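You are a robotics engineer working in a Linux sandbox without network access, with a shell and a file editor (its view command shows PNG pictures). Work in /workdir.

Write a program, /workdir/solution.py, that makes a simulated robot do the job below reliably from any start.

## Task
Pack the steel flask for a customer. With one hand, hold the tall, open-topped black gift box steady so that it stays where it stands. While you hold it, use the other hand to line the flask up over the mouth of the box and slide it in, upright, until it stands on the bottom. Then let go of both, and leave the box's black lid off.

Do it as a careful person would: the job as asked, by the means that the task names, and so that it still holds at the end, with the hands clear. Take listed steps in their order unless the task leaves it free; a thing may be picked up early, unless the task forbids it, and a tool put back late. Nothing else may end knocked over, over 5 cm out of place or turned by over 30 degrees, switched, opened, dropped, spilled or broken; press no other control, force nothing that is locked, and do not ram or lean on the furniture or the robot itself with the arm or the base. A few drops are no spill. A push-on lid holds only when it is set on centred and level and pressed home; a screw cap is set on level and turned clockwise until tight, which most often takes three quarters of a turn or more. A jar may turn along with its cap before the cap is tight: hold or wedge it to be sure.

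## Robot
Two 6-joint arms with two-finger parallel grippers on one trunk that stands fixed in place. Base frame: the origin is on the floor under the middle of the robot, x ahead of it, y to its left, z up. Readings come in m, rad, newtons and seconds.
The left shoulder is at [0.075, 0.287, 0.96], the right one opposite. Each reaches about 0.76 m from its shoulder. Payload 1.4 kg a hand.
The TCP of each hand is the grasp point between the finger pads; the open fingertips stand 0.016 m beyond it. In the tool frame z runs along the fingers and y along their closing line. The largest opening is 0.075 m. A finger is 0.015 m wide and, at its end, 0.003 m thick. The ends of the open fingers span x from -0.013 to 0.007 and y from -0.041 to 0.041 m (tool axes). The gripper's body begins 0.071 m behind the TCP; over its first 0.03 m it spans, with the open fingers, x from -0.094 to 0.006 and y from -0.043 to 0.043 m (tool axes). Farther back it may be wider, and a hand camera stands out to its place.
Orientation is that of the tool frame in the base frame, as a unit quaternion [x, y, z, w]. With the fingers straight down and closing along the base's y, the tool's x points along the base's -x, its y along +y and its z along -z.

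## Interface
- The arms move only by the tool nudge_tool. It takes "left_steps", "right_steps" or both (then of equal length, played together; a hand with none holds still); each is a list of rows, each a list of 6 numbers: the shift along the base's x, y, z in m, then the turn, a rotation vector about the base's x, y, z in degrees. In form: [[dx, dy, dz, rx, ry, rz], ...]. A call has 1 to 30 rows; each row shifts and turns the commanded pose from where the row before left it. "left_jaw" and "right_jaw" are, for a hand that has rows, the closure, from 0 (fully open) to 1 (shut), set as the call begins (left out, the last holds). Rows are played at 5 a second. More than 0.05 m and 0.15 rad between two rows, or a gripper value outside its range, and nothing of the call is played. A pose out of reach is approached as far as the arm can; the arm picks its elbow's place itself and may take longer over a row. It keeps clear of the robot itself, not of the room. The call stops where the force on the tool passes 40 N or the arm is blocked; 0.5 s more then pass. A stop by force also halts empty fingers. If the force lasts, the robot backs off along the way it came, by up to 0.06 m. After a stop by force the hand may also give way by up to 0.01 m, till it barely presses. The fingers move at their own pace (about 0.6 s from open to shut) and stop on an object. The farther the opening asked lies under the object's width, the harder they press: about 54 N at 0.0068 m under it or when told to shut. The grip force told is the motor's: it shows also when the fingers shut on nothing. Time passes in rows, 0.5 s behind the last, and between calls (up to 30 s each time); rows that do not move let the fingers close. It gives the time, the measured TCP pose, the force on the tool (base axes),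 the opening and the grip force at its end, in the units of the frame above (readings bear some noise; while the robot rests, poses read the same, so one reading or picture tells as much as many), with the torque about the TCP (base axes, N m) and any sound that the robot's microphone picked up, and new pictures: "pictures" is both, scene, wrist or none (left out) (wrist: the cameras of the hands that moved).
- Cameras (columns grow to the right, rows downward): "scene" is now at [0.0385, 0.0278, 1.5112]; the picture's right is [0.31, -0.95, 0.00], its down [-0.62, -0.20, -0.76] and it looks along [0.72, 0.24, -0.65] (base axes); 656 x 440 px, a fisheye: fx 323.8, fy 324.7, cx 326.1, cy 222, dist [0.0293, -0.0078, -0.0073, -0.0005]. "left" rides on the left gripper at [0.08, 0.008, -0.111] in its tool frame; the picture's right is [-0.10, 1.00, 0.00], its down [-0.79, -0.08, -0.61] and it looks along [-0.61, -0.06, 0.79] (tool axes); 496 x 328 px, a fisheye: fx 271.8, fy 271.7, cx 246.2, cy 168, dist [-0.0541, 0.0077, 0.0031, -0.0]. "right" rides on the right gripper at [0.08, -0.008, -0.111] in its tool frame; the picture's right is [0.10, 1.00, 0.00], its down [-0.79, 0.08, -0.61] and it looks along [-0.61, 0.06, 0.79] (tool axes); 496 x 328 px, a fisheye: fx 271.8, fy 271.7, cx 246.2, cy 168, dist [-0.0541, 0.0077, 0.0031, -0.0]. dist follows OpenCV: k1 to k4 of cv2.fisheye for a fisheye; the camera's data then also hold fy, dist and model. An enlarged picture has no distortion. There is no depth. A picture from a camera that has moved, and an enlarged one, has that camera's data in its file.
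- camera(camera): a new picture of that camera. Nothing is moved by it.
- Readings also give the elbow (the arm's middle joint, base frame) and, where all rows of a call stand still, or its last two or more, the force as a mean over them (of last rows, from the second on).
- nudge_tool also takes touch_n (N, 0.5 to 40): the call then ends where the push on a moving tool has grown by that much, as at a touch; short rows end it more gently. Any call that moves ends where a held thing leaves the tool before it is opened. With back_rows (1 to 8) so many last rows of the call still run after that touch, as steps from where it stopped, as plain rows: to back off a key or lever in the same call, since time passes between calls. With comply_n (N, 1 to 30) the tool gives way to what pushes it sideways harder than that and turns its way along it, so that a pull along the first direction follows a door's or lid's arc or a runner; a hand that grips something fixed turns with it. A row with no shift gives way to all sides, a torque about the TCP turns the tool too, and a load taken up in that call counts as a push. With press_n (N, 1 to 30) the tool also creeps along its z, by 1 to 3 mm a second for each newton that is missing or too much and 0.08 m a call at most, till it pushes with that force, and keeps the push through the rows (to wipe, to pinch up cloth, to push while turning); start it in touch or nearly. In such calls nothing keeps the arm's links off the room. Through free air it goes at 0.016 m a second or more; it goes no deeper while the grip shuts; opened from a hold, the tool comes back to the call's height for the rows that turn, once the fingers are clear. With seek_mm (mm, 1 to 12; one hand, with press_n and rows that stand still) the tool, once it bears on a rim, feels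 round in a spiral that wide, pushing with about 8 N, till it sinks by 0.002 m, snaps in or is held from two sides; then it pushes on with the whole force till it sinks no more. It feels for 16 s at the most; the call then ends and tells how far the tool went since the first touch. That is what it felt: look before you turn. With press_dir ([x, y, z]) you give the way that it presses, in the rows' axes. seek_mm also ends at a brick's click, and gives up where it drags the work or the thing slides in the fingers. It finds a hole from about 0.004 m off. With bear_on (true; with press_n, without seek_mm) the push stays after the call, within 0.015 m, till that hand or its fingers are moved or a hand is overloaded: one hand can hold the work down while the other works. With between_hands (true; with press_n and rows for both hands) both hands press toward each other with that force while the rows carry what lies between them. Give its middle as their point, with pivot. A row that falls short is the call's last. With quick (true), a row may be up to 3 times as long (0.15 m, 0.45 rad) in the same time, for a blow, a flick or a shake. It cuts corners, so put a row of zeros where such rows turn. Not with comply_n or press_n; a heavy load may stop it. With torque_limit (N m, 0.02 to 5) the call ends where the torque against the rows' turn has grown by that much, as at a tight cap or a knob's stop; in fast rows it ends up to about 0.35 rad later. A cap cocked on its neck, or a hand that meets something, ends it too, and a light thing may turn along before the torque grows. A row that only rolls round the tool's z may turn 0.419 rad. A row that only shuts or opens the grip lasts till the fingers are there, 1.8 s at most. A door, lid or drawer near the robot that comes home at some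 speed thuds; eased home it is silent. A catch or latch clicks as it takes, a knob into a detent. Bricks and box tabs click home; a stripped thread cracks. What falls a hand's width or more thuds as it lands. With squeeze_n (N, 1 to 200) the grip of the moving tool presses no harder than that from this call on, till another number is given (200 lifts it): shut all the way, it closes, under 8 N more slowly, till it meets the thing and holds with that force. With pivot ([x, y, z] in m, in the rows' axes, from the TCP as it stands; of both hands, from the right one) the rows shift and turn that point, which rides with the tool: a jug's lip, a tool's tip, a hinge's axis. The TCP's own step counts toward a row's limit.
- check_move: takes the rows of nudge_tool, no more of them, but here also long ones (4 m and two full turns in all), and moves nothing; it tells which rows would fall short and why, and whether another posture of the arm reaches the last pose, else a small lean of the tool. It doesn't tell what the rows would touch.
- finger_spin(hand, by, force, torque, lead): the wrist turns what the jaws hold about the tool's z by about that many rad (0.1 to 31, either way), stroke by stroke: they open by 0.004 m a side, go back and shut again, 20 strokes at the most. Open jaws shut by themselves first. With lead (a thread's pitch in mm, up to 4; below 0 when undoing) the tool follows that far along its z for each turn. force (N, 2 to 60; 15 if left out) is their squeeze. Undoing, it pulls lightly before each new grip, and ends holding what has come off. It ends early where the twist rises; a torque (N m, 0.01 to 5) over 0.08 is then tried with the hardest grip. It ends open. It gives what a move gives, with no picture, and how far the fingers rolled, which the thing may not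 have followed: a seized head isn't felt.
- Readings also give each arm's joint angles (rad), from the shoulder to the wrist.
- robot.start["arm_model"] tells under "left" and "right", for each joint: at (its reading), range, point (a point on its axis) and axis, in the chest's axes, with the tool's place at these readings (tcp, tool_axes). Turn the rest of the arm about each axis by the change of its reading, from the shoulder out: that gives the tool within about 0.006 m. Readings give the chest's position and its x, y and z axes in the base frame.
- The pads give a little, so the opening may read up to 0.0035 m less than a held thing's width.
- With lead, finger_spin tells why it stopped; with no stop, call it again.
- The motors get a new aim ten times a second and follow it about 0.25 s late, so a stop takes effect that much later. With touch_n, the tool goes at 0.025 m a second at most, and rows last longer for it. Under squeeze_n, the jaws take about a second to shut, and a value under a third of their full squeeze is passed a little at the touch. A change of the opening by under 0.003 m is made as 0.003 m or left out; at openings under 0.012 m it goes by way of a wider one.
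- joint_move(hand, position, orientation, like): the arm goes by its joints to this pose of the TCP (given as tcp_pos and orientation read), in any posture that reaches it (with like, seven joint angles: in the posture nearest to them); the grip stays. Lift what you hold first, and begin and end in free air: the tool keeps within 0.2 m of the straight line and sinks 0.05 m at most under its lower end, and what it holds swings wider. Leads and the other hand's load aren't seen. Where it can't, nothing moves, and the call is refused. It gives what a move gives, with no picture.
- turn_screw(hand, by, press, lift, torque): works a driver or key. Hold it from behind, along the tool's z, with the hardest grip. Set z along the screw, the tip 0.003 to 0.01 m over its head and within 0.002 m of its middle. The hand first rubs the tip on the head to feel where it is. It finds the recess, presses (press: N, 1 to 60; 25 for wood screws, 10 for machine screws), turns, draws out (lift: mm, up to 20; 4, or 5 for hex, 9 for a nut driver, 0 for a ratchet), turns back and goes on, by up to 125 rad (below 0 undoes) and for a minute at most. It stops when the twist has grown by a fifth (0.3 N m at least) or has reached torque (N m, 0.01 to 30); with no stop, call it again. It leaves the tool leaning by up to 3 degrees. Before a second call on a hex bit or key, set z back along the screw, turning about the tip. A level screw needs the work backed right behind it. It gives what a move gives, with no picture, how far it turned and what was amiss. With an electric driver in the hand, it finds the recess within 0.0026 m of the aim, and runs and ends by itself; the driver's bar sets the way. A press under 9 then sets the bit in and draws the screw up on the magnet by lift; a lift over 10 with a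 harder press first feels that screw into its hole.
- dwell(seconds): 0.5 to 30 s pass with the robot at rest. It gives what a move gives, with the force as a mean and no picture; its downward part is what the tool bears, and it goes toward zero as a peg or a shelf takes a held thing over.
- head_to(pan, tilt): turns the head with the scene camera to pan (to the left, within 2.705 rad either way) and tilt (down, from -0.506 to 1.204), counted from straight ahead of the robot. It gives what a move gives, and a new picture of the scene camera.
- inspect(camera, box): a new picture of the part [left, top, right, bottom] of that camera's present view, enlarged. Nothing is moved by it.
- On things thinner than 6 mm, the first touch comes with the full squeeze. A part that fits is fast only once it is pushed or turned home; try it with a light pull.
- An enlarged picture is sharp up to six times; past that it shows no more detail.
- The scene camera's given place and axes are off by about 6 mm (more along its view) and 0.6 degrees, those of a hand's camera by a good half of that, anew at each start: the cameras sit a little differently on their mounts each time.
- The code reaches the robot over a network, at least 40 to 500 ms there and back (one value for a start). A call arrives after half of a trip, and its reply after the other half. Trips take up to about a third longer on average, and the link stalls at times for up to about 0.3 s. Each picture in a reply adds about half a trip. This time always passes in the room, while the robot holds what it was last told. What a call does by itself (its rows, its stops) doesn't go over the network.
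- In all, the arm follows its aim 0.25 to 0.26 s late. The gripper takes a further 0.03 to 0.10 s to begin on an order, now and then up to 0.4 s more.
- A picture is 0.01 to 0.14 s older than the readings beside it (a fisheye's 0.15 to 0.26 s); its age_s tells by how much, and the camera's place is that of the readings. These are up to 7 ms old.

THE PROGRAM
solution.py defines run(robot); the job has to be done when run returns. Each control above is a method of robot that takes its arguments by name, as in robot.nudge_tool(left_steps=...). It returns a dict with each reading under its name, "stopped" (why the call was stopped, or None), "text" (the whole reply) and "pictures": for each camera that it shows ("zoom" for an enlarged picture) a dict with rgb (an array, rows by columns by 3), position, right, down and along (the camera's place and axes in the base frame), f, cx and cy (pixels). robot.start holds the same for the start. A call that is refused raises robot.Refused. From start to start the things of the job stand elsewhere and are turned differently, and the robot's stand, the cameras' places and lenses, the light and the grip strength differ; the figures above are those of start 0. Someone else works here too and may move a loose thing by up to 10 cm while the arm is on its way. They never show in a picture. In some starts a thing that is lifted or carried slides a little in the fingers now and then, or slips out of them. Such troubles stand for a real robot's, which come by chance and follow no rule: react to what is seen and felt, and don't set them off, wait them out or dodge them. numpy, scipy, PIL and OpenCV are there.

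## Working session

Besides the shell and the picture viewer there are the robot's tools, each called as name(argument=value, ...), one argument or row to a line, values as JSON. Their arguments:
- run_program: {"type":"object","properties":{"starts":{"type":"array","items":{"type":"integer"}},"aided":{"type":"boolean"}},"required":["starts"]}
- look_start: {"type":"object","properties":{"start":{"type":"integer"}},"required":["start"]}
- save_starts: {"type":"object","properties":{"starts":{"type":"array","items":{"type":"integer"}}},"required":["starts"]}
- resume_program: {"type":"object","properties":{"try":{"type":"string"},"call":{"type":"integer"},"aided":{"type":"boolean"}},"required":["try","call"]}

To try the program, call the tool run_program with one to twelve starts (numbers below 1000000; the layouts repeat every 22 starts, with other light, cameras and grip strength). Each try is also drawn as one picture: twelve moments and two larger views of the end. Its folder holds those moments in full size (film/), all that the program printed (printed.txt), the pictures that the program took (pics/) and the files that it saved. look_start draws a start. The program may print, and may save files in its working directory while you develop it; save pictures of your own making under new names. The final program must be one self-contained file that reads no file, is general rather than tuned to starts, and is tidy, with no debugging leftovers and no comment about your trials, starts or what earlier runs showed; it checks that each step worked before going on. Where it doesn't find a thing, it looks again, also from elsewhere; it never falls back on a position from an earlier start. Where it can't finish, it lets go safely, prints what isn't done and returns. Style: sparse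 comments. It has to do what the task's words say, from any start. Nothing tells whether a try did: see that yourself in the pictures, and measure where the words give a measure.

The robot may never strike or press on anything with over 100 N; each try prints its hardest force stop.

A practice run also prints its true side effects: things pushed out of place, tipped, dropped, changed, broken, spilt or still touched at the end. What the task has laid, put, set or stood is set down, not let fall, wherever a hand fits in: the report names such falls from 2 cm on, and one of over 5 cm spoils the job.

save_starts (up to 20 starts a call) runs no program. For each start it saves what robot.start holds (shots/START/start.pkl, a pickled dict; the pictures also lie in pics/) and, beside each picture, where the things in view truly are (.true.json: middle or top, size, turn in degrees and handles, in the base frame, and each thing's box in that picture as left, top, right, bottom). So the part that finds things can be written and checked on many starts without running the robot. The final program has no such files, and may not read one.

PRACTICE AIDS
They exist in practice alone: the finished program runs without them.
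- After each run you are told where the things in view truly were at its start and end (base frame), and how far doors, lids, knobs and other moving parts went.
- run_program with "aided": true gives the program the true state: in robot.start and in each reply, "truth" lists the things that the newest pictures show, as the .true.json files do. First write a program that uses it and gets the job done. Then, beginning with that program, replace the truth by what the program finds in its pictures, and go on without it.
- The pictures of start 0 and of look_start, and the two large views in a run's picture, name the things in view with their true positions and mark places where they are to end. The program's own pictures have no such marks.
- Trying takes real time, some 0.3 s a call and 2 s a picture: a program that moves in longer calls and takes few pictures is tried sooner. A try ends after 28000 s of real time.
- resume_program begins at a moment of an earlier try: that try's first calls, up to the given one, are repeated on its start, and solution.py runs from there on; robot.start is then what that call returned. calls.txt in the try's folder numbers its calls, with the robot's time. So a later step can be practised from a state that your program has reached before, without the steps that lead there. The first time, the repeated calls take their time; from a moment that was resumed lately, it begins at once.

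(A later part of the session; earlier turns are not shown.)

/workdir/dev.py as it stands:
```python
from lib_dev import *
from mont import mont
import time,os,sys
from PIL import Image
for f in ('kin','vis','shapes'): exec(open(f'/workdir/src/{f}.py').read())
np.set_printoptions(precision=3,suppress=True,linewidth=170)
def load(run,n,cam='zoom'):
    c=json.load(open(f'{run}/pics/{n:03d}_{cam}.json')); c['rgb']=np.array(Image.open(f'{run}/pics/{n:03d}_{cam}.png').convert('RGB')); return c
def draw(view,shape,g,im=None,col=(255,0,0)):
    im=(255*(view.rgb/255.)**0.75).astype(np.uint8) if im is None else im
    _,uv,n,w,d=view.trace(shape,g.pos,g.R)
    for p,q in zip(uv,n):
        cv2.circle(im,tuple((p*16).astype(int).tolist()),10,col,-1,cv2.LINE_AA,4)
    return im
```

```bash
cd /workdir && cat src/shapes.py src/arm.py
```

```text
BOX_HALF, NECK_HALF = np.array([0.0424, 0.032]), np.array([0.0403, 0.0298])
BOX_HEIGHT, NECK_HEIGHT, BOX_FLOOR, LID_HEIGHT = 0.176, 0.018, 0.002, 0.043
FLASK_RADIUS, CAP_RADIUS = 0.026, 0.0235
FLASK_HEIGHT, CAP_HEIGHT, SHOULDER_DEPTH = 0.186, 0.035, 0.0455
CAP_FILLET, FOOT_FILLET = 0.0024, 0.002
PROUD = FLASK_HEIGHT + BOX_FLOOR - BOX_HEIGHT
OPEN = 0.075


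def rounded_rim(eye, radius, z, fillet, side, middle, half):
    rows = arc(radius - fillet, z - side * fillet, middle, half)
    out = unit(np.cross(rows[:, 3:6], eye - rows[:, :3]))
    rows[:, :3] += fillet * out * np.sign(out[:, 2:]) * side
    return rows


def flask_outline(eye):
    """The flask as seen from eye. Its origin is the middle of the cap's top."""
    far, toward = max(np.hypot(*eye[:2]), 0.03), np.arctan2(eye[1], eye[0])
    rows = [rounded_rim(eye, CAP_RADIUS, 0, CAP_FILLET, 1, toward + np.pi * (eye[2] > 0), 1.3),
            rounded_rim(eye, FLASK_RADIUS, -FLASK_HEIGHT, FOOT_FILLET, -1, toward + np.pi * (eye[2] < -FLASK_HEIGHT), 1.4),
            arc(CAP_RADIUS - 0.0005, -CAP_HEIGHT, toward, 1.2)]
    if eye[2] > 0.02:
        rows += [arc(CAP_RADIUS - 0.0003, -0.0012, toward, 1.3, 0.4), arc(FLASK_RADIUS, -SHOULDER_DEPTH, toward, 1.3, 0.4)]
    for radius, top, bottom in ((CAP_RADIUS, 0.003, CAP_HEIGHT - 0.001), (FLASK_RADIUS, SHOULDER_DEPTH + 0.002, FLASK_HEIGHT - 0.003)):
        for side in (1, -1):
            limb = radius * heading(toward + side * np.arccos(radius / far))
            rows.append(stroke(limb - UP * top, limb - UP * bottom))
    return np.vstack(rows)


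def cap_top_outline(eye):
    rows = flask_outline(eye)
    return rows[rows[:, 2] > -PROUD]


def stack_outline(eye, tiers):
    """Black cuboids (half sizes, top depth, bottom depth), one under the other."""
    hx, hy = tiers[-1][0]
    front = [eye[0] > hx, eye[1] > hy, eye[0] < -hx, eye[1] < -hy]
    signs = np.array([[1, -1, 0], [1, 1, 0], [-1, 1, 0], [-1, -1, 0]])
    rings = [(signs * [*half, 0] - UP * top, signs * [*half, 0] - UP * bottom) for half, top, bottom in tiers]
    rim, foot = rings[0][0], rings[-1][1]
    lines = []
    for i in range(4):
        j = (i + 1) % 4
        if front[i] != front[i - 1]:
            lines += [(top[i], bottom[i]) for top, bottom in rings]
        if front[i] != (eye[2] > 0):
            lines.append((rim[i], rim[j]))
        if front[i]:
            lines.append((foot[i], foot[j]))
    return np.vstack([stroke(a, b, 1.0, eye, foot.mean(0) / 2) for a, b in lines])


def box_outline(eye):
    """The box as seen from eye. Its origin is the middle of the mouth, its x the long way."""
    return stack_outline(eye, [(NECK_HALF, 0, NECK_HEIGHT), (BOX_HALF, NECK_HEIGHT, BOX_HEIGHT)])


def lid_outline(eye):
    return stack_outline(eye, [(BOX_HALF, 0, LID_HEIGHT)])


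def finger_corners(opening, side):
    corners = [(-41.5, 0, -36), (-6.3, 0, 15.5), (6.5, 0, 15.2), (6.5, 2.6, 15.2), (8.7, 6.1, -14.1), (13.7, 17.7, -55.8)]
    return (np.array(corners) / 1000 + [0, opening / 2, 0]) * [1, side, 1]


def open_hand_outline(eye, mirror):
    """The open fingers and the rails between them, in the tool frame."""
    rows = []
    for side in (1, -1):
        corners, inner = finger_corners(OPEN, side), np.array([0.012, side * 0.0395, -0.05])
        rows += [stroke(a, b, 1.0, eye, inner) for a, b in zip(corners, corners[1:])]
    for x, side in ((0.008, mirror), (-0.0123, -mirror)):
        rows.append(stroke((x, side * 0.005, -0.064), (x, side * 0.024, -0.064), 1.5, eye, np.array([-0.03, 0, -0.08])))
    return np.vstack(rows)


def cuboid(xs, ys, zs):
    return np.array([(x, y, z) for x in xs for y in ys for z in zs])


def hand_solids(opening):
    """Convex parts of a hand in its tool frame, as its own camera sees them."""
    fingers = [np.vstack([finger_corners(opening, side), cuboid((0.016, -0.055), side * (opening / 2 + np.array([0, 0.018])), [-0.07])])
               for side in (1, -1)]
    return fingers + [cuboid((0.008, -0.06), (-0.055, 0.055), (-0.064, -0.1))]


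def flask_solids(flask):
    return [flask.at(np.vstack([arc(FLASK_RADIUS + 0.002, z, 0, np.pi)[:, :3] for z in (0, -FLASK_HEIGHT - 0.002)]))]


def box_corners(margin=0.0):
    hx, hy = BOX_HALF + margin
    return cuboid((-hx, hx), (-hy, hy), (margin, -BOX_HEIGHT - margin))


def near_walls(box, eye):
    corners, eye = box_corners(), box.inverse().at(eye)
    return [box.at(corners[corners[:, k] * eye[k] > 0]) for k in (0, 1) if abs(eye[k]) > BOX_HALF[k]]


def box_gap(balls, box):
    local = box.inverse().at(balls[:, :3])
    out = np.maximum(np.column_stack([np.abs(local[:, :2]) - BOX_HALF, local[:, 2]]), 0)
    return float((np.linalg.norm(out, axis=1) - balls[:, 3]).min())


def flask_gap(balls, flask):
    local = flask.inverse().at(balls[:, :3])
    out = np.maximum([np.hypot(local[:, 0], local[:, 1]) - FLASK_RADIUS, local[:, 2], -FLASK_HEIGHT - local[:, 2]], 0)
    return float((np.linalg.norm(out, axis=0) - balls[:, 3]).min())


def flask_balls(flask):
    return np.column_stack([flask.at(-UP * np.linspace(0.02, FLASK_HEIGHT - 0.008, 7)[:, None]), np.full(7, FLASK_RADIUS + 0.002)])


def ball_gap(a, b):
    return float((np.linalg.norm(a[:, None, :3] - b[:, :3], axis=-1) - a[:, 3:] - b[:, 3]).min())


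class Trouble(Exception):
    """A step didn't work out."""


class Rig:
    def __init__(self, robot):
        self.robot, self.state = robot, dict(robot.start)
        self.head = Camera(robot.start["pictures"]["scene"])
        self.left, self.right = Arm(self, "left"), Arm(self, "right")

    def call(self, name, **args):
        try:
            reply = getattr(self.robot, name)(**args)
        except self.robot.Refused as why:
            raise Trouble(f"{name} was refused: {why}")
        self.state.update(reply)
        return reply

    def turn_head(self, pan, tilt):
        self.head = Camera(self.call("head_to", pan=pan, tilt=tilt)["pictures"]["scene"])

    def zoom(self, camera, box):
        return View(self.call("inspect", camera=camera, box=box)["pictures"]["zoom"])

    def look(self, points):
        """An enlarged scene picture of the points, with the arms masked."""
        view = self.zoom("scene", self.head.frame(points))
        ring = arc(0.006, 0, 0, np.pi)[:, :3] / 0.006
        for arm in (self.left, self.right):
            view.hide([b[:3] + b[3] * ring @ between(UP, unit(b[:3] - view.origin)).T for b in arm.balls()])
        return view


class Arm:
    def __init__(self, rig, side):
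        self.rig, self.side = rig, side
        self.mirror = 1 if side == "right" else -1
        self.chain = Chain(rig.state, side)
        self.aim = self.pose
        self.error = Pose(np.zeros(3))
        self.camera = Camera(rig.state["pictures"][side])
        self.mount = self.pose.inverse() * self.camera.pose
        self.calibrated = False

    def reading(self, name):
        return self.rig.state[f"{self.side}_{name}"]

    @property
    def pose(self):
        return Pose(self.reading("tcp_pos"), Rot.from_quat(self.reading("orientation")).as_matrix())

    @property
    def to_scene(self):
        """Takes a pose as this arm reads it to that pose as the scene camera sees it."""
        return self.pose * self.error * self.pose.inverse()

    def register(self, read, seen):
        self.error = self.pose.inverse() * seen * read.inverse() * self.pose

    @property
    def joints(self):
        return np.array(self.reading("joint angles"))[JOINTS]

    @property
    def width(self):
        return self.reading("width")

    def bearing(self, pos):
        return yaw_of(pos - self.chain.points[0])

    def reach(self, pose):
        """Joint angles for the pose with the elbow up, or None."""
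        bearing = self.bearing(pose.pos - 0.17 * pose.R[:, 2] + 0.1 * heading(self.bearing(pose.pos)))
        return self.chain.solve(*pose, [self.mirror * bearing, 0.2, 1.8, 0, np.pi / 2, 0])

    def balls(self, q=None, opening=None):
        """Balls (x, y, z, radius) that cover the arm: 8 for the fingers, then the body, camera, wrist and links."""
        pos, R, points, _ = self.chain.forward(self.joints if q is None else q)
        w = (self.width if opening is None else opening) * 500
        pair = [(0, w + 1, 6, 9), (-8, w, -20, 16), (-4, w + 2, -52, 19), (-40, w, -55, 20),
                (-18, 22, -86, 26), (-62, 22, -86, 27), (-83, 34, -82, 16)]
        hand = np.array([(x, side * y, z, r) for x, y, z, r in pair for side in (1, -1)]
                        + [(-44, 0, -122, 36), (-44, 0, -166, 38), (-88, 0, -166, 40),
                           (20, 0, -105, 12), (50, 0, -108, 12), (80, -8 * self.mirror, -113, 21)]) / 1000
        links = [(*(points[i] + s * (points[i + 1] - points[i])), 0.046) for i in (1, 2) for s in (0.2, 0.4, 0.6, 0.8, 1.0)]
        return np.vstack([np.column_stack([(Pose(pos, R) * self.error).at(hand[:, :3]), hand[:, 3]]), links])

    def follow(self, poses, rest=1, jaw=None, **options):
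        """Plays the poses as rows."""
        poses = list(poses) + [poses[-1]] * rest
        if jaw is not None:
            options[f"{self.side}_jaw"] = jaw
        for k in range(0, len(poses), 30):
            part = poses[k:k + 30]
            rows = [np.r_[b.pos - a.pos, turn_vec(b.R @ a.R.T) / DEG].tolist() for a, b in zip([self.aim] + part, part)]
            sag = np.clip(self.aim.pos[2] - self.pose.pos[2], 0, 0.02)
            reply = self.rig.call("nudge_tool", **{f"{self.side}_steps": rows}, **options)
            if reply["stopped"]:
                self.aim = self.pose
                raise Trouble(reply["stopped"])
            if "out of reach" in reply["text"]:
                self.aim = self.pose.shifted(UP * sag)
                if np.linalg.norm(poses[-1].pos - self.aim.pos) > 0.025:
                    raise Trouble(f"the {self.side} arm fell short")
                return
            self.aim = part[-1]

    def line(self, goals, step):
        """Rows through the goals, easing in and out."""
        poses, last = [], self.aim
        for goal in goals:
            size = max(np.linalg.norm(goal.pos - last.pos) / step, np.linalg.norm(turn_vec(goal.R @ last.R.T)) / 0.09)
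            n = int(size) + 1
            poses += [last.toward(goal, 0.5 - 0.5 * np.cos(np.pi * k / n)) for k in range(1, n + 1)]
            last = goal
        return poses

    def go(self, *goals, step=0.028, **options):
        self.follow(self.line(goals, step), **options)

    def raised(self, q, floor):
        """The joint angles with the shoulder turned back till the hand is above floor."""
        for lift in np.arange(0, 0.8, 0.01):
            lifted = q - lift * np.eye(6)[1]
            hand = self.balls(lifted)[:-10]
            if (hand[:, 2] - hand[:, 3]).min() > floor:
                break
        return lifted

    def travel(self, goal, floor):
        """Takes the empty hand up, across above floor and to the goal, by its joints."""
        begin, end = self.joints, self.reach(goal)
        n = int(np.linalg.norm(end - begin) / 0.1) + 2
        across = [self.raised(begin + (0.5 - 0.5 * np.cos(a)) * (end - begin), floor) for a in np.linspace(0, np.pi, n)]
        path = [begin, *across, end]
        path = [q for a, b in zip(path, path[1:]) for q in np.linspace(a, b, int(np.abs(b - a).max() / 0.08) + 2)[1:]]
        self.go(*(Pose(*self.chain.forward(q)[:2]) for q in path), goal, step=0.045)

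    def corrected(self, goal, gain=1.0):
        """The aim that brings the tool to goal, given how it trails its aim now."""
        now = self.pose
        goal = now.toward(goal, gain)
        lag = self.aim.pos - now.pos
        twist = turn_vec(self.aim.R @ now.R.T)
        return Pose(goal.pos + np.clip(lag, -0.04, 0.04), turn(np.clip(twist, -0.15, 0.15)) @ goal.R)

    def settle(self, goal, within):
        for k in range(6):
            self.go(self.corrected(goal, 0.7 if k else 1), step=0.013)
            if np.linalg.norm((goal.pos - self.pose.pos) @ goal.R / within) < 1:
                return

    def grip(self, squeeze):
        self.follow([self.aim], rest=8, jaw=1.0, squeeze_n=squeeze)

    def open(self, width=OPEN):
        self.follow([self.aim], rest=4, jaw=1 - width / OPEN)

    def look(self, points):
        """An enlarged picture from the hand's camera, with the hand masked."""
        self.camera.pose = self.pose * self.mount
        view = self.rig.zoom(self.side, self.camera.frame(points))
        view.pose = self.camera.pose
        return view.hide([self.pose.at(s) for s in hand_solids(self.width)])

    def calibrate(self):
        """Finds where the camera truly sits from the outline of the open fingers."""
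        view = View(self.rig.call("camera", camera=self.side)["pictures"][self.side])
        view.pose = self.mount
        rows = open_hand_outline(view.origin, self.mirror)
        rows[:, :3] -= view.origin
        prior = Guess(view.origin, np.eye(3), 0.004, 0.004)
        shifts = np.vstack([np.zeros(3), 0.005 * np.eye(3), -0.005 * np.eye(3)])
        best = max((fit([view], lambda eye: rows, prior, prior.shifted(d), (6, 3, 1.5, 1)) for d in shifts), key=lambda g: g.support)
        if best.support < 0.35:
            raise Trouble(f"the {self.side} camera doesn't show its fingers")
        self.mount = (best * Pose(-view.origin)).inverse() * self.mount
        self.calibrated = True
```

```bash
cd /workdir && cat src/plan.py src/rec.py build.sh
```

```text
CAP_GRIP, HOVER = 0.015, 0.022
DEEPEST = FLASK_HEIGHT - CAP_GRIP - 0.006


class Hold:
    """A way to hold the box by one end: end is 0 or pi, skew the hand's angle to the long way."""

    def __init__(self, end, skew, pitch, depth):
        self.end, self.skew, self.pitch, self.depth = end, skew, pitch, depth
        ahead = 0.012 if skew == 0 else 0.008
        aside = -0.009 * np.tan(skew)
        pos = -heading(end) * BOX_HALF[0] + heading(end + skew) * ahead + heading(end + skew + np.pi / 2) * aside
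        self.grip = Pose(pos - UP * depth, tool_axes(end + skew, pitch))


def upright(thing):
    return Pose(thing.pos, turn(UP * yaw_of(thing.R[:, 0])))


def backed(tool, back, up=0.0, vertical=UP):
    return tool.shifted(vertical * up - back * unit(np.cross(tool.R[:, 1], vertical)))


def cap_grip(top, yaw, pitch):
    return Pose(top - UP * CAP_GRIP, tool_axes(yaw, pitch))


def posture(arm, poses, opening):
    """The arm's balls at each pose and a cost that grows near its limits, or None if one is out of reach."""
    balls, cost = [], 0.0
    for pose in poses:
        q = arm.reach(pose)
        if q is None:
            return None
        room = min(arm.chain.margin(q), 0.4 * (q[2] - 0.24))
        cost = max(cost, 5 * max(0, 1 - room / 0.22) ** 2)
        balls.append(arm.balls(q, opening))
    return balls, cost


def crowding(gap, wanted):
    return 4 * max(0, 1 - gap / wanted) ** 2


def hold_options(arm, box, flask, lid):
    table, options = box.pos[2] - BOX_HEIGHT, []
    # From a low hold the hand's camera can't see the flask come in, which matters unless the head looks the long way.
    blind = 0.5 + 2 * abs(np.sin(yaw_of(box.R[:, 0]) - yaw_of(box.pos)))
    for end in (0, np.pi):
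        if abs(wrap(yaw_of(box.R[:, 0]) + end - arm.bearing(box.pos))) > 100 * DEG:
            continue
        for skew, pitch, depth in itertools.product((0, -7, 7, -12, 12, -17, 17), (8, 16, 24, 30), (0.03, 0.06, 0.085)):
            hold = Hold(end, skew * DEG, pitch * DEG, depth)
            tool = box * hold.grip
            found = posture(arm, [tool, backed(tool, 0.04)], OPEN)
            if found is None or arm.reach(backed(tool, 0.055, 0.015)) is None:
                continue
            balls, cost = found
            swept = np.vstack(balls)
            cost += abs(skew) / 14 + abs(skew / 11) ** 3 + abs(pitch - 16) / 40 + blind * (depth > 0.03)
            cost += crowding((swept[:, 2] - swept[:, 3]).min() - table - 0.015, 0.02) + crowding(flask_gap(swept, flask), 0.02)
            cost += crowding(box_gap(balls[0][8:], box.shifted(UP * 0.1)), 0.008)
            cost += 0 if lid is None else crowding(box_gap(swept, lid), 0.02)
            options.append((cost, hold, balls[0]))
    return options


class Packing:
    """A way to bring the flask down. Where reach is short it enters with a slight lean toward the shoulder."""

    def __init__(self, bearing, yaw, pitch, lean=0.0, swing=0.0):
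        self.bearing, self.yaw, self.pitch, self.lean, self.swing = bearing, yaw, pitch, lean, swing

    def axis(self, depth):
        lean = self.lean * np.clip(1 - depth / 0.05, 0, 1)
        return UP * np.cos(lean) - heading(self.bearing) * np.sin(lean)

    def hand_yaw(self, depth):
        return self.bearing + self.yaw + self.swing * np.clip((depth - 0.03) / 0.09, 0, 1)

    def tool(self, mouth, depth):
        foot = Pose(mouth - UP * depth, between(UP, self.axis(depth)))
        return foot * cap_grip(UP * FLASK_HEIGHT, self.hand_yaw(depth), self.pitch)


def pack_options(arm, box, flask):
    bearing, options = arm.bearing(box.pos), []
    for pitch in np.arange(-5, 21, 5) * DEG:
        pick = posture(arm, [backed(cap_grip(flask.pos, arm.bearing(flask.pos), pitch), back) for back in (0, 0.05)], OPEN)
        low = {yaw: posture(arm, [Packing(bearing, yaw * DEG, pitch).tool(box.pos, DEEPEST)], 0.052) for yaw in range(-60, 61, 15)}
        for yaw, lean in itertools.product(low, (0, 3, 6)):
            high = pick and posture(arm, [Packing(bearing, yaw * DEG, pitch, lean * DEG).tool(box.pos, -HOVER)], OPEN)
            for swing in (0, -15, 15, -30, 30):
                if high and low.get(yaw + swing):
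                    balls, cost = low[yaw + swing]
                    cost += 0.4 * pick[1] + high[1] + abs(yaw) / 100 + abs(swing) / 20 + abs(pitch / DEG - 15) / 15 + lean / 4
                    options.append((cost, Packing(bearing, yaw * DEG, pitch, lean * DEG, swing * DEG), balls[0]))
    return sorted(options, key=lambda o: o[0])[:150]


def cheapest(options):
    return min(options, key=lambda o: o[0], default=(np.inf, None))


def best_packing(packs, holder_balls):
    return cheapest((cost + crowding(ball_gap(balls[:8], holder_balls), 0.012) + 2 * crowding(ball_gap(balls[8:], holder_balls), 0.03), packing)
                    for cost, packing, balls in packs)


def best_hold(holder, packs, box, flask, lid):
    options = sorted(hold_options(holder, box, flask, lid), key=lambda o: o[0])[:40]
    return cheapest((cost + best_packing(packs, balls)[0], hold) for cost, hold, balls in options)


def best_pick(arm, flask, box, packing, other_balls):
    """The cost and the hand's yaw of the best way to take the flask."""
    bearing, options = arm.bearing(flask.pos), []
    for offset in np.arange(-60, 61, 10) * DEG:
        tool = cap_grip(flask.pos, bearing + offset, packing.pitch)
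        found = posture(arm, [tool, backed(tool, 0.05), tool.shifted(UP * 0.15)], OPEN)
        if found:
            swept = np.vstack(found[0])
            cost = found[1] + 0.5 * abs(offset - 0.4 * packing.yaw)
            options.append((cost + 2 * crowding(box_gap(swept, box), 0.03) + 2 * crowding(ball_gap(swept, other_balls), 0.04), bearing + offset))
    return cheapest(options)


def best_route(arm, flask, grip, packing, box, other_balls):
    """Tool poses that lift the flask and bring it beside the mouth, clear of the box and the other hand."""
    over, options = packing.tool(box.pos, -HOVER), []
    lifted, held = grip.shifted(UP * (over.pos[2] - grip.pos[2])), grip.inverse() * flask
    for angle, wide in itertools.product(np.arange(-120, 121, 20) * DEG, (0.1, 0.16)):
        way = -heading(packing.bearing + angle)
        places = [over.pos + way * wide, over.pos + way * 0.095]
        stops = [lifted, *(Pose(p, turn(UP * (arm.bearing(p) - packing.bearing - 0.3 * packing.yaw)) @ over.R) for p in places), over]
        tools = [a.toward(b, share) for a, b, n in zip(stops, stops[1:], (8, 2, 3)) for share in np.arange(1, n + 1) / n][:-1]
        found = posture(arm, tools, 2 * CAP_RADIUS)
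        if found:
            arms, loads = np.vstack(found[0]), [flask_balls(tool * held) for tool in tools]
            cost = found[1] + 3 * sum(np.linalg.norm(a.pos - b.pos) for a, b in zip(stops, stops[1:]))
            cost += 3 * crowding(ball_gap(np.vstack(loads[:10]), other_balls), 0.06) + 2 * crowding(ball_gap(np.vstack(loads[10:]), other_balls), 0.03)
            cost += 2 * crowding(box_gap(np.vstack(loads[:10]), box.shifted(UP * 0.05)), 0.025) + 2 * crowding(ball_gap(arms, other_balls), 0.04)
            options.append((cost, stops[:3]))
    return cheapest(options)


import pickle as _pickle, traceback as _tb, time as _time
LOG = []
def note(kind, **kw):
    LOG.append((kind, kw, None))
class _Rec:
    n = 0
    def __init__(s, r):
        s._r = r; s.start = r.start; s.Refused = r.Refused; _Rec.n = 0
        LOG.clear(); LOG.append(('start', {}, s._slim(r.start)))
    def _slim(s, rep):
        rep = dict(rep)
        rep['pictures'] = {k: {a: b for a, b in v.items() if a != 'rgb'} for k, v in (rep.get('pictures') or {}).items()}
        return rep
    def __getattr__(s, n):
        f = getattr(s._r, n)
        def g(**kw):
            rep = f(**kw)
            if n == 'inspect':
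                rep['pictures']['zoom']['index'] = (_Rec.n, kw['camera']); _Rec.n += 1
            LOG.append((n, dict(kw, where=[f.name for f in _tb.extract_stack()[:-2]][-6:]), s._slim(rep))); return rep
        return g
_vinit = View.__init__
def _init(self, pic):
    _vinit(self, pic); self.index = pic.get('index')
View.__init__ = _init
_search = search
def search(view, shape, prior, *a, **k):
    g = _search(view, shape, prior, *a, **k)
    note('search', index=view.index, cam=(view.origin, view.axes), hidden=np.packbits(view.hidden), shape=shape.__name__,
         prior=(prior.pos, prior.R, prior.info), a=a, k=k, out=(g.pos, g.R, g.info, g.support), where=[f.name for f in _tb.extract_stack()[:-1]][-2:])
    return g
_follow = Arm.follow
def _f(self, poses, *a, **k):
    try: _follow(self, poses, *a, **k)
    finally: note('aim', side=self.side, lag=(self.pose.pos - poses[-1].pos) * 1000, twist=turn_vec(self.pose.R @ poses[-1].R.T) / DEG)
Arm.follow = _f
_tinit = Trouble.__init__
def _ti(self, *a):
    _tinit(self, *a); note('trouble', what=type(self).__name__, text=a)
Trouble.__init__ = _ti
_run = run
def run(robot):
    try:
        _run(_Rec(robot))
    finally:
        _pickle.dump(LOG, open('log.pkl', 'wb'))
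#!/bin/bash
cd /workdir
if [ "$1" = dev ]; then cat src/{kin,vis,shapes,arm,plan,job,rec}.py > solution.py
else cat src/{kin,vis,shapes,arm,plan,job}.py | grep -v "^ *note(" > solution.py; fi
python3 -c "import solution"; wc -l solution.py
```

```bash
cd /workdir && cat src/job.py
```

```text
BOX_SQUEEZE, FLASK_SQUEEZE = 12, 60
ATTEMPTS = 7
HALF_TURNS = [turn(UP * a) for a in np.arange(8) * np.pi / 8]
FLASK_BOUNDS = cuboid((-0.036, 0.036), (-0.036, 0.036), (0.008, -FLASK_HEIGHT - 0.008))
CAP_BOUNDS = cuboid((-0.03, 0.03), (-0.03, 0.03), (0.006, -0.08))
MOUTH_BOUNDS = cuboid((-0.045, 0.045), (-0.036, 0.036), (-0.07, 0.05))
FOOT = -UP * FLASK_HEIGHT


def like(flask, other):
    """The flask's pose, spun about its own axis to agree with the other."""
    return Pose(flask.pos, between(other.R[:, 2], flask.R[:, 2]) @ other.R)


def best_supported(guesses):
    return max(guesses, key=lambda g: g.support)


class Job:
    def __init__(self, robot):
        self.rig = Rig(robot)
        self.holder, self.packer = self.rig.right, self.rig.left
        self.table = 0.8
        self.box = self.flask = self.lid = None
        self.stand = self.gripped_box = None
        self.packing = self.route = None
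        self.held = self.picked = None
        self.trail = []

    # Finding things

    def park(self, arm):
        yaw = -arm.mirror * 22 * DEG
        pose = Pose(arm.chain.points[0] * [1, 1, 0] + 0.36 * heading(yaw) + UP * 1.16, tool_axes(yaw, 12 * DEG))
        arm.error = Pose(np.zeros(3))
        if np.linalg.norm(arm.pose.pos - pose.pos) > 0.03:
            arm.travel(pose, self.table + 0.27)
        if arm.width < OPEN - 0.002:
            arm.open()

    def outlooks(self):
        """Pictures of the counter, first from the head and then from the free hands, each with a way to look closer."""
        heights = (self.table, self.table + 0.19)
        for pan, strips in ((0, ((-0.02, 0.38), (-0.38, 0.08))), (0.3, ((0.15, 0.5), (-0.15, 0.2))), (-0.3, ((-0.5, -0.15), (-0.2, 0.15)))):
            self.rig.turn_head(pan, 0.92)
            yield [self.rig.look(cuboid((0.28, 0.68), ys, heights)) for ys in strips], self.rig.look
        self.rig.turn_head(0.0, 0.92)
        for arm in [self.packer] + [self.holder] * (self.gripped_box is None):
            yaw = arm.mirror * 35 * DEG
            arm.travel(Pose(arm.chain.points[0] * [1, 1, 0] + 0.33 * heading(yaw) + UP * 1.13, tool_axes(yaw, 60 * DEG)), self.table + 0.27)
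            yield [arm.look(cuboid((0.28, 0.68), (-0.4, 0.4), heights))], arm.look
            self.park(arm)

    def find(self, outlook, shape, height, bounds, turns, enough, hidden=()):
        """Scans the counter, then confirms and measures the best places in a close picture."""
        tiles, look = outlook
        places = [g for tile in tiles for g in scan(tile.behind(hidden), shape, self.table + height, turns)]
        tried = []
        for place in sorted(places, key=lambda g: -g.support):
            if len(tried) < 3 and place.support > 0.45 * enough and all(np.linalg.norm(place.pos - p) > 0.03 for p in tried):
                tried.append(place.pos)
                view = look(place.at(bounds)).hide(hidden)
                found = search(view, shape, Guess(*upright(place), 0.012, 0.01, 0.1), 0.008, depths=(-0.012, 0, 0.012))
                if found.support > enough:
                    return found
        return None

    def survey(self):
        box, self.flask = self.gripped_box and self.box, None
        for outlook in self.outlooks():
            if box is None:
                box = self.find(outlook, box_outline, BOX_HEIGHT, box_corners(0.012), HALF_TURNS, 0.55)
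                if box is None:
                    continue
                self.box, self.table = box, box.pos[2] - BOX_HEIGHT
                lids = [g for tile in outlook[0] for g in scan(tile.behind([box.at(box_corners())]), lid_outline, self.table + LID_HEIGHT, HALF_TURNS)]
                self.lid = max((g for g in lids if g.support > 0.45), key=lambda g: g.support, default=None)
            self.flask = self.find(outlook, flask_outline, FLASK_HEIGHT, FLASK_BOUNDS, [np.eye(3)], 0.35, [box.at(box_corners())])
            if self.flask:
                return
        raise Trouble(f"the {'flask' if box else 'box'} isn't in sight")

    def is_packed(self):
        """Whether the flask's cap shows in the mouth, as high as when it stands on the bottom."""
        view = self.rig.look(self.box.at(box_corners(0.02)))
        box = search(view, box_outline, Guess(*self.box, (0.01, 0.01, 0.001), 0.01, 0.06), 0.02)
        view = view.behind([box.at(box_corners()[1::2])] + near_walls(box, view.origin))
        cap = search(view, cap_top_outline, Guess(box.at(UP * PROUD), box.R, (0.008, 0.008, 0.002), 0.01), 0.016)
        along, across, _ = box.inverse().at(cap.pos)
        note('packed', at=box.inverse().at(cap.pos) * 1000, box=box.support, cap=cap.support)
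        return box.support > 0.35 and cap.support > 0.4 and abs(along) < 0.02 and abs(across) < 0.009

    # Taking hold

    def overlook(self, arm, tool, thing):
        """Goes to a pose above everything on the counter from which the hand's camera sees the thing."""
        bearing, options = arm.bearing(thing.pos), []
        other = (self.packer if arm is self.holder else self.holder).balls()
        yaw = bearing + np.clip(wrap(yaw_of(tool.R[:, 2]) - bearing), -40 * DEG, 40 * DEG)
        pos = backed(tool, 0.06).pos * [1, 1, 0] + UP * (self.table + FLASK_HEIGHT + 0.06)
        for back, pitch in itertools.product((0, 0.03, 0.06, 0.09), (45, 38)):
            pose = Pose(pos - heading(yaw) * back, tool_axes(yaw, pitch * DEG))
            found = posture(arm, [pose], OPEN)
            if found:
                options.append((found[1] + 20 * back - pitch / 25 + crowding(ball_gap(found[0][0], other), 0.04), pose))
        if not options:
            raise Trouble("a thing is out of reach")
        arm.travel(cheapest(options)[1], self.table + FLASK_HEIGHT + 0.04)

    def sight(self, arm, shape, expected, wide):
        bounds, spins = (CAP_BOUNDS, (0,)) if shape is flask_outline else (box_corners(0.006), (-0.1, 0, 0.1))
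        if wide:
            view = arm.look(expected.at(bounds * [1.6, 1.6, 1] + UP * 0.02))
            found = search(view, shape, Guess(*expected, 0.015, 0.06, 0.1), 0.04, np.linspace(-0.024, 0.024, 5), np.linspace(-0.09, 0.09, 5), spins)
        else:
            view = arm.look(expected.at(bounds))
            found = search(view, shape, Guess(*expected, 0.005, 0.02, 0.06), 0.012, (-0.006, 0, 0.006), (-0.02, 0, 0.02), spins)
        if found.support < 0.4:
            raise Trouble("a thing isn't where it was")
        return found

    def approach(self, arm, shape, thing, grip, standoff, within):
        """Closes in by stages, looking after each. Gives the thing's pose as this arm reads it."""
        self.overlook(arm, grip(thing), thing)
        seen = self.sight(arm, shape, thing, True)
        arm.settle(backed(grip(seen), 0.055, 0.015, seen.R[:, 2]), 0.02)
        seen = self.sight(arm, shape, seen, True)
        for back in (standoff, 0):
            for _ in range(3):
                arm.settle(backed(grip(seen), back, 0, seen.R[:, 2]), within)
                seen = self.sight(arm, shape, seen, False)
                miss = arm.pose.inverse() * backed(grip(seen), back, 0, seen.R[:, 2])
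                if np.abs(miss.pos / within)[[1] if back else [0, 1, 2]].max() < 1.8:
                    break
            else:
                raise Trouble(f"the {arm.side} hand doesn't get into place")
        return seen

    def hold_box(self):
        arm = self.holder
        _, hold = best_hold(arm, pack_options(self.packer, self.box, self.flask), upright(self.box), self.flask, self.lid)
        if hold is None:
            raise Trouble("the box is out of reach")
        note('hold', skew=hold.skew / DEG, pitch=hold.pitch / DEG, depth=hold.depth)
        seen = self.approach(arm, box_outline, self.box, lambda box: box * hold.grip, 0.038, np.array([0.004, 0.0012, 0.003]))
        arm.grip(BOX_SQUEEZE)
        self.check_hold()
        seen = self.sight(arm, box_outline, seen, False)
        if np.linalg.norm((seen.pos - self.box.pos)[:2]) > 0.018:
            self.box = upright(seen.shifted(UP * (self.box.pos[2] - seen.pos[2])))
        arm.register(seen, self.box)
        view = self.rig.look(self.box.at(box_corners(0.025)))
        box = search(view, box_outline, Guess(*self.box, (0.01, 0.01, 0.001), 0.004, 0.06), 0.025, spins=(-0.08, 0, 0.08))
        if box.support < 0.35:
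            raise Trouble("the held box isn't in sight")
        arm.register(seen, box)
        self.box, self.stand, self.gripped_box = box, box, seen

    def check_hold(self):
        if not 0.058 < self.holder.width < 0.0735:
            self.gripped_box = None
            raise Trouble("the box isn't in the fingers")

    def take_flask(self):
        arm, other = self.packer, self.holder.balls()
        _, self.packing = best_packing(pack_options(arm, self.box, self.flask), other)
        yaw = self.packing and best_pick(arm, self.flask, self.box, self.packing, other)[1]
        if yaw is None:
            raise Trouble("the flask is out of reach")
        _, self.route = best_route(arm, self.flask, cap_grip(self.flask.pos, yaw, self.packing.pitch), self.packing, self.box, other)
        note('packing', route=_, **{k: v / DEG for k, v in vars(self.packing).items()})
        if self.route is None:
            raise Trouble("the flask can't be brought over the box")

        def grip(flask):
            return Pose(flask.pos, between(UP, flask.R[:, 2])) * cap_grip(np.zeros(3), yaw, self.packing.pitch)

        seen = self.approach(arm, flask_outline, self.flask, grip, 0.03, np.array([0.0015, 0.002, 0.002]))
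        arm.grip(FLASK_SQUEEZE)
        if not self.has_flask():
            raise Trouble("the fingers missed the flask")
        self.picked = self.sight(arm, flask_outline, seen, False)
        self.held = arm.pose.inverse() * self.picked
        arm.register(self.picked, like(Pose([*self.picked.pos[:2], self.table + FLASK_HEIGHT], self.stand.R), self.picked))

    # Following the held flask

    def has_flask(self):
        return abs(self.packer.width - 2 * CAP_RADIUS) < 0.004

    def flask_now(self):
        return self.packer.pose * self.packer.error * self.held

    def foot(self):
        """Where the flask's foot is, in the box's axes from the middle of its mouth."""
        return self.box.inverse().at(self.flask_now().at(FOOT))

    def check_grip(self):
        """Looks whether the flask has slid or swung in the fingers."""
        arm = self.packer
        if not self.has_flask():
            raise Trouble("the flask has left the fingers")
        expected = arm.pose * self.held
        view = arm.look(expected.at(CAP_BOUNDS)).hide([(arm.to_scene.inverse() * self.box).at(box_corners(0.004))])
        same = fit([view], flask_outline, Guess(*expected, 0.0005, 0.004), widths=(2.5, 1.3))
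        seen = search(view, flask_outline, Guess(*expected, 0.004, 0.04), 0.016)
        if seen.support < 0.4:
            swung = [arm.pose * Pose(np.zeros(3), turn([0, angle * DEG, 0])) * self.held for angle in (-24, -16, -8, 0, 8, 16, 24)]
            seen = best_supported(search(view, flask_outline, Guess(*pose, 0.006, 0.06), 0.02, (-0.006, 0, 0.006)) for pose in swung)
        if seen.support > max(0.35, same.support + 0.08):
            self.held = arm.pose.inverse() * like(seen, expected)
        note('held', top=self.held.pos * 1000, axis=self.held.R[1:, 2] / DEG, same=same.support, new=seen.support)

    def measure(self, wide=False):
        """Finds the held flask against the box with the scene camera and the holding hand's camera."""
        self.check_hold()
        self.check_grip()
        expected = self.flask_now()
        view = self.rig.look(np.vstack([expected.at(FLASK_BOUNDS), self.box.at(box_corners(0.006))]))
        box = search(view.behind(flask_solids(expected)), box_outline, Guess(*self.stand, (0.003, 0.003, 0.0004), 0.01, 0.03), 0.012)
        self.box = box if box.support > 0.35 else self.box
        view = view.behind(near_walls(self.box, view.origin))
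        flask = search(view, flask_outline, Guess(*expected, 0.003, 0.015), 0.008)
        if wide or flask.support < 0.3:
            flask = search(view, flask_outline, Guess(*expected, (0.012, 0.012, 0.006), 0.04), 0.03, (-0.012, 0, 0.012), np.linspace(-0.08, 0.08, 7))
        if flask.support < 0.27:
            raise Trouble("the held flask isn't in sight")
        note('rel', by='scene', foot=(self.box.inverse() * flask).at(FOOT) * 1000, tilt=(self.box.inverse() * flask).R[:2, 2] / DEG)
        if not wide:
            flask = self.side_look(flask.loosened(0.0006, 0.003, 0.003 * unit(expected.at(FOOT) - view.origin)))
            note('rel', by='side', foot=(self.box.inverse() * flask).at(FOOT) * 1000, tilt=(self.box.inverse() * flask).R[:2, 2] / DEG)
        self.packer.register(self.packer.pose * self.held, like(flask, expected))

    def side_look(self, flask):
        view = self.holder.look(self.gripped_box.at(MOUTH_BOUNDS))
        box = search(view, box_outline, Guess(*self.gripped_box, 0.002, 0.006, 0.02), 0.005)
        if box.support < 0.4:
            return flask
        to_holder = box * self.box.inverse()
        side = search(view.behind([box.at(box_corners())]), flask_outline, flask.carried(to_holder), 0.006)
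        return to_holder.inverse() * side if side.support > 0.42 else flask

    def mouth_look(self):
        """Finds the mouth with the packing hand's camera, once that is low enough to see it."""
        arm = self.packer
        expected = arm.to_scene.inverse() * self.box
        view = arm.look(expected.at(MOUTH_BOUNDS))
        box = search(view, box_outline, Guess(*expected, 0.003, 0.006, 0.03), 0.012, (-0.005, 0, 0.005))
        if box.support > 0.4:
            arm.register(box, self.box)
        note('mouth', foot=self.foot() * 1000, tilt=(self.box.inverse() * self.flask_now()).R[:2, 2] / DEG, s=box.support)

    # Packing

    def goal(self, depth, aside=0.0, slack=0.0):
        """The tool's reading that has the foot that deep in the box. A tilt within slack is left as it is."""
        now = self.packer.pose * self.packer.error
        axis = between(UP, self.stand.R[:, 2]) @ self.packing.axis(depth)
        R = between(now.R @ self.held.R[:, 2], axis) @ now.R
        R = turn(axis * wrap(self.packing.hand_yaw(depth) + np.pi / 2 - yaw_of(R[:, 1]))) @ R
        change = turn_vec(R @ now.R.T)
        R = turn(change * max(0, 1 - slack / (np.linalg.norm(change) + 1e-9))) @ now.R
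        return Pose(self.box.at([0, aside, -depth]) - R @ self.held.at(FOOT), R) * self.packer.error.inverse()

    def carry(self):
        arm = self.packer
        lifted, wide, beside = (pose * arm.error.inverse() for pose in self.route)
        arm.go(arm.aim.shifted(UP * 0.035), step=0.012)
        self.check_grip()
        self.trail = [arm.aim.shifted(UP * (lifted.pos[2] - arm.pose.pos[2])), arm.corrected(wide), arm.corrected(beside)]
        arm.go(*self.trail)
        self.measure(wide=True)
        arm.go(arm.aim.shifted(UP * max(0, HOVER - self.foot()[2])), arm.corrected(self.goal(-HOVER)), step=0.012)
        self.measure()

    def line_up(self, aside):
        """Sinks toward the rim in short steps while it centres the foot over the mouth."""
        def ready(slack):
            along, across, height = self.foot()
            return height < -0.006 or abs(along) < 0.006 and abs(across - aside) < slack and height < 0.012

        for k in range(6):
            if ready(0.001 + 0.00015 * k):
                return
            for _ in range(4):
                height = self.foot()[2]
                sink = np.clip(height - 0.008, 0, 0.005) if height > 0.002 else -0.005
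                self.packer.go(self.packer.corrected(self.goal(sink - height, aside, 0.012), 0.85), step=0.008)
                if ready(0.0008):
                    break
            self.measure()

    def enter(self):
        arm = self.packer
        for aside in (0, 0, 0.002, -0.002, 0.004, -0.004):
            self.line_up(aside)
            if np.linalg.norm(self.foot()[:2] / [0.012, 0.007]) > 1:
                raise Trouble("the flask doesn't come over the mouth")
            arm.go(arm.corrected(self.goal(0.014, aside, 0.02)), step=0.004)
            if self.foot()[2] > -0.012:
                arm.go(arm.aim.shifted(-UP * 0.01), step=0.004)
            self.measure()
            along, across, height = self.foot()
            if height < -0.009 and abs(along) < 0.02 and abs(across) < 0.012:
                return
            note('blocked', foot=self.foot() * 1000)
            arm.go(arm.aim.shifted(UP * 0.042), step=0.008)
            self.measure()
        raise Trouble("the flask won't enter the box")

    def way_down(self):
        """How far the hand can sink till the flask stands or the fingers meet the rim."""
        arm = self.packer
        edges = np.vstack([stroke(*finger_corners(arm.width, side)[[k, 5]])[:, :3] for side in (1, -1) for k in (2, 3)])
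        edges = (self.box.inverse() * arm.pose * arm.error).at(edges)
        out = (np.abs(edges[:, :2]) - NECK_HALF).max(1)
        return min(BOX_HEIGHT - BOX_FLOOR + self.foot()[2], *edges[np.abs(out + 0.0005) < 0.0025, 2], 1.0)

    def sink_to(self, depth):
        arm = self.packer
        goal = self.goal(depth)
        aim = arm.corrected(goal)
        arm.go(aim.shifted(UP * max(0, goal.pos[2] - 0.012 - aim.pos[2])), step=0.005)

    def lower(self):
        self.sink_to(0.045)
        self.measure()
        self.sink_to(0.085)
        self.check_grip()
        for depth in (0.12, 0.145):
            self.sink_to(depth)
            self.mouth_look()
        for _ in range(5):
            before = self.packer.pose.pos[2]
            self.sink_to(max(self.way_down(), 0) + 0.004 - self.foot()[2])
            self.mouth_look()
            note('end', way=self.way_down() * 1000)
            if self.way_down() < 0.005 and before - self.packer.pose.pos[2] < 0.0015:
                return
        if self.way_down() > 0.008:
            raise Trouble("the flask sticks in the box")

    # Letting go

    def release_flask(self):
        arm = self.packer
        arm.open(2 * CAP_RADIUS + 0.005)
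        self.held = None
        arm.go(arm.pose.shifted(UP * 0.04), step=0.01)

    def put_back(self):
        """Sets the flask down where it was taken."""
        arm = self.packer
        if np.linalg.norm(self.foot()[:2]) < 0.07:
            arm.go(*(self.goal(depth).shifted(UP * 0.018) for depth in (0.09, 0.03, -HOVER) if depth < max(0, -self.foot()[2])), step=0.01)
        if np.linalg.norm((arm.pose.pos - self.picked.pos)[:2]) > 0.03:
            arm.go(*self.trail[::-1])
        down = self.picked * self.held.inverse()
        arm.settle(down.shifted(UP * 0.025), 0.006)
        arm.go(Pose(down.pos, arm.aim.R), down.shifted(-UP * 0.003), step=0.005)

    def free(self, arm):
        """Opens the hand, draws it back and parks it."""
        arm.open()
        if arm.pose.pos[2] < self.table + FLASK_HEIGHT + 0.012:
            with contextlib.suppress(Trouble):
                arm.go(backed(arm.pose, 0.05), step=0.012)
        self.park(arm)

    def free_packer(self):
        if self.held and self.has_flask():
            self.put_back()
        self.held = None
        self.free(self.packer)

    def free_holder(self):
        self.gripped_box = None
        self.free(self.holder)

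    def attempt(self):
        for arm in (self.holder, self.packer):
            if not arm.calibrated:
                self.park(arm)
                arm.calibrate()
        if self.stand is None or not self.is_packed():
            self.survey()
            if self.gripped_box is None:
                self.hold_box()
            self.take_flask()
            self.carry()
            self.enter()
            self.lower()
            self.release_flask()
        self.free_packer()
        self.free_holder()
        if not self.is_packed():
            raise Trouble("the flask doesn't show in the box")

    def run(self):
        for _ in range(ATTEMPTS):
            try:
                self.attempt()
                print("Done: the flask stands in the box.")
                return
            except Trouble as why:
                print(f"Trouble: {why}")
                if 'sight' in str(why): return
            with contextlib.suppress(Trouble):
                self.free_packer()
                if self.gripped_box is None:
                    self.free_holder()
        for let_go in (self.free_packer, self.free_holder):
            with contextlib.suppress(Trouble):
                let_go()
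        print("Not done: the flask isn't packed.")


def run(robot):
    Job(robot).run()
```

```bash
cd /workdir && cat show.py ed.py && ls runs | tail -20 && cat runs/009_start7/printed.txt && python3 show.py 009_start7 n | cut -c1-200 | head -90
```

```text
from dev import *
def zooms(run): return sorted(int(os.path.basename(f)[:3]) for f in glob.glob(run+'/pics/*zoom.png'))
def log(run): return pickle.load(open(run+'/log.pkl','rb'))
def view_of(run,k):
    v=View(load(run,zooms(run)[k['index'][0]])); v.origin,v.axes=k['cam']; v.hidden=np.unpackbits(k['hidden'])[:v.hidden.size].reshape(v.hidden.shape); return v
def tru(rep): return {a['name']:a for a in (rep.get('truth') or [])}
def f1(v): return '['+' '.join(f'{x:.1f}' for x in v)+']'
def f0(v): return '['+' '.join(f'{x:.0f}' for x in v)+']'
def text(run,lo=0,hi=9999,kinds='mstn'):
    L=log(run)
    for i,(n,k,rep) in enumerate(L):
        if not lo<=i<=hi: continue
        if n=='aim':
            if 'm' not in kinds: continue
            _,kk,r=[l for l in L[:i] if l[0]=='nudge_tool'][-1]; h=k['side']
            print(i,f"{r['t']:.0f}s",h[0].upper(),[w for w in kk['where'] if w not in('follow','_f','go','call')][-1],f0(np.array(r[h+'_tcp_pos'])*1000),'lag',f0(k['lag']),'F',f0(r[h+'_force']),f"w{r[h+'_width']*1000:.1f}",r['stopped'] or '','SHORT' if 'out of reach' in r['text'] else '')
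        elif n=='search':
            if 's' not in kinds: continue
            p,R,_=k['prior']; P,Q,_,s=k['out']
            print(i,'  ',k['index'][1],k['shape'][:-8],'d',f1((P-p)*1000),f1(turn_vec(Q@R.T)/DEG),f's{s:.2f}')
        elif n=='inspect':
            T=tru(rep)
            if 'T' in kinds: print(i,'   T',k['camera'],*[f"{a[-5:]} {f0(np.array(T[a]['centre'])*1000)} y{T[a]['yaw']:.0f} t{T[a]['tilt']}" for a in ('tall gift box','steel flask') if a in T])
            if 't' in kinds and k['camera']=='scene' and 'steel flask' in T and 'tall gift box' in T:
                b,f=T['tall gift box'],T['steel flask']; d=(np.array(f['centre'])-b['centre'])@turn(UP*(b['yaw']%180)*DEG)*1000
                print(i,'   TRUE box',f0(np.array(b['centre'])*1000),b['yaw'],b['tilt'],'flask rel',f1(d-[0,0,181]),f['tilt'])
        elif rep is None and 'n' in kinds: print(i,'  ',n,*[f'{a}={f1(b) if isinstance(b,np.ndarray) else round(b,3) if isinstance(b,float) else b}' for a,b in k.items() if not isinstance(b,(Pose,dict))])
def pics(run,idx,size=440):
    L=log(run); ims=[]
    for i in idx or [i for i,l in enumerate(L) if l[0]=='search']:
        k=L[i][1]; v=view_of(run,k); im=draw(v,globals()[k['shape']],Pose(*k['out'][:2]))
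        im[cv2.Canny(v.hidden*255,1,1)>0]=(0,200,255); im=cv2.resize(im,(size,size*im.shape[0]//im.shape[1]),interpolation=cv2.INTER_AREA)
        cv2.putText(im,f"{i} {k['out'][3]:.2f}",(3,14),0,0.5,(0,255,0),1); ims.append(im)
    mont(ims,'/workdir/pics/m.png')
if __name__=='__main__':
    run=glob.glob(f'/workdir/runs/*{sys.argv[1]}')
    run=sorted(run)[-1]
    if sys.argv[2:3]==['p']: pics(run,[int(a) for a in sys.argv[4:]],int(sys.argv[3]))
    else: text(run,*[int(a) for a in sys.argv[3:5]],kinds=(sys.argv[2:3] or ['mstn'])[0])
def sub(path,a,b):
    path='/workdir/src/'+path+'.py'
    s=open(path).read(); assert s.count(a)==1,(path,a,s.count(a)); open(path,'w').write(s.replace(a,b))
007_start0
007_start10
007_start12
007_start13
007_start3
007_start6
008_start1
008_start10
008_start12
008_start2
008_start3
008_start4
009_start10
009_start11
009_start14
009_start15
009_start2
009_start7
009_start8
009_start9
Trouble: the flask sticks in the box
Done: the flask stands in the box.
16    hold skew=0.0 pitch=16.0 depth=0.06
45    packing route=0.427 bearing=-38.167 yaw=-45.0 pitch=15.0 lean=0.0 swing=0.0
88    held top=[-14.6 0.0 -2.4] axis=[-0.1 -14.5] same=0.619 new=0.625
93    held top=[-14.6 0.0 -2.4] axis=[-0.1 -14.5] same=0.702 new=0.708
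98    rel by=scene foot=[61.2 76.2 44.6] tilt=[-1.4 1.3]
103    held top=[-15.5 -0.3 -1.7] axis=[0.0 -15.2] same=0.654 new=0.74
107    rel by=scene foot=[-3.4 3.7 26.7] tilt=[1.0 0.4]
111    rel by=side foot=[-3.4 3.7 26.7] tilt=[1.0 0.4]
120    held top=[-15.5 -0.3 -1.7] axis=[0.0 -15.2] same=0.722 new=0.727
124    rel by=scene foot=[0.3 0.9 10.8] tilt=[0.8 -0.2]
128    rel by=side foot=[0.3 0.9 10.8] tilt=[0.8 -0.2]
133    held top=[-15.5 -0.3 -1.7] axis=[0.0 -15.2] same=0.722 new=0.723
137    rel by=scene foot=[2.8 0.3 -22.4] tilt=[1.6 -0.6]
141    rel by=side foot=[2.8 0.3 -22.4] tilt=[1.6 -0.6]
146    held top=[-15.5 -0.3 -1.7] axis=[0.0 -15.2] same=0.718 new=0.724
150    rel by=scene foot=[-1.2 1.7 -45.8] tilt=[0.3 -0.5]
154    rel by=side foot=[-1.2 1.7 -45.8] tilt=[0.3 -0.5]
159    held top=[-15.5 -0.3 -1.7] axis=[0.0 -15.2] same=0.717 new=0.728
164    mouth foot=[2.0 -2.1 -110.5] tilt=[-0.9 0.2] s=0.426
169    mouth foot=[4.6 -3.4 -132.5] tilt=[-1.2 0.7] s=0.628
174    mouth foot=[9.8 -10.9 -130.3] tilt=[-2.2 2.8] s=0.645
175    end way=34.443
180    mouth foot=[10.4 -6.1 -131.7] tilt=[-2.5 1.0] s=0.62
181    end way=33.924
186    mouth foot=[9.6 -2.1 -134.0] tilt=[-1.7 -0.1] s=0.632
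187    end way=32.823
192    mouth foot=[8.9 -1.2 -135.3] tilt=[-1.4 -0.5] s=0.63
193    end way=31.96
198    mouth foot=[8.0 -1.2 -135.6] tilt=[-1.1 -0.5] s=0.637
199    end way=31.665
200    trouble what=Trouble text=('the flask sticks in the box',)
218    packed at=[6.4 7.5 12.4] box=0.608 cap=0.2
224    packing route=0.397 bearing=-38.165 yaw=-45.0 pitch=15.0 lean=0.0 swing=0.0
265    held top=[-13.5 0.0 -3.1] axis=[0.2 -15.0] same=0.627 new=0.63
270    held top=[-13.5 0.0 -3.1] axis=[0.2 -15.0] same=0.706 new=0.713
275    rel by=scene foot=[60.8 69.1 45.2] tilt=[-1.5 2.0]
280    held top=[-14.4 -0.2 -2.4] axis=[0.3 -15.6] same=0.63 new=0.727
284    rel by=scene foot=[-0.2 5.8 21.8] tilt=[0.9 0.3]
288    rel by=side foot=[-0.2 5.8 21.8] tilt=[0.9 0.3]
297    held top=[-14.4 -0.2 -2.4] axis=[0.3 -15.6] same=0.718 new=0.717
301    rel by=scene foot=[0.2 -0.7 9.2] tilt=[0.7 -0.1]
305    rel by=side foot=[0.2 -0.7 9.2] tilt=[0.7 -0.1]
310    held top=[-14.4 -0.2 -2.4] axis=[0.3 -15.6] same=0.694 new=0.708
314    rel by=scene foot=[2.1 -1.3 -23.6] tilt=[1.4 -0.4]
318    rel by=side foot=[2.1 -1.3 -23.6] tilt=[1.4 -0.4]
323    held top=[-14.4 -0.2 -2.4] axis=[0.3 -15.6] same=0.706 new=0.716
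327    rel by=scene foot=[0.2 1.8 -45.1] tilt=[-0.2 -0.0]
331    rel by=side foot=[0.2 1.8 -45.1] tilt=[-0.2 -0.0]
336    held top=[-14.4 -0.2 -2.4] axis=[0.3 -15.6] same=0.742 new=0.763
341    mouth foot=[1.3 -1.8 -113.1] tilt=[-0.6 0.4] s=0.417
346    mouth foot=[4.1 -2.0 -133.5] tilt=[-1.3 0.5] s=0.634
351    mouth foot=[11.2 -10.3 -130.8] tilt=[-2.7 3.1] s=0.626
352    end way=34.259
357    mouth foot=[10.4 -5.2 -132.8] tilt=[-2.6 1.2] s=0.619
358    end way=33.603
363    mouth foot=[5.4 -1.4 -156.5] tilt=[-0.4 -1.6] s=0.545
364    end way=13.376
369    mouth foot=[8.6 -1.2 -167.7] tilt=[-0.9 -1.1] s=0.553
370    end way=1.639
375    mouth foot=[8.7 -1.4 -168.7] tilt=[-1.1 -0.8] s=0.551
376    end way=0.457
396    packed at=[7.6 3.5 12.4] box=0.687 cap=0.655
```

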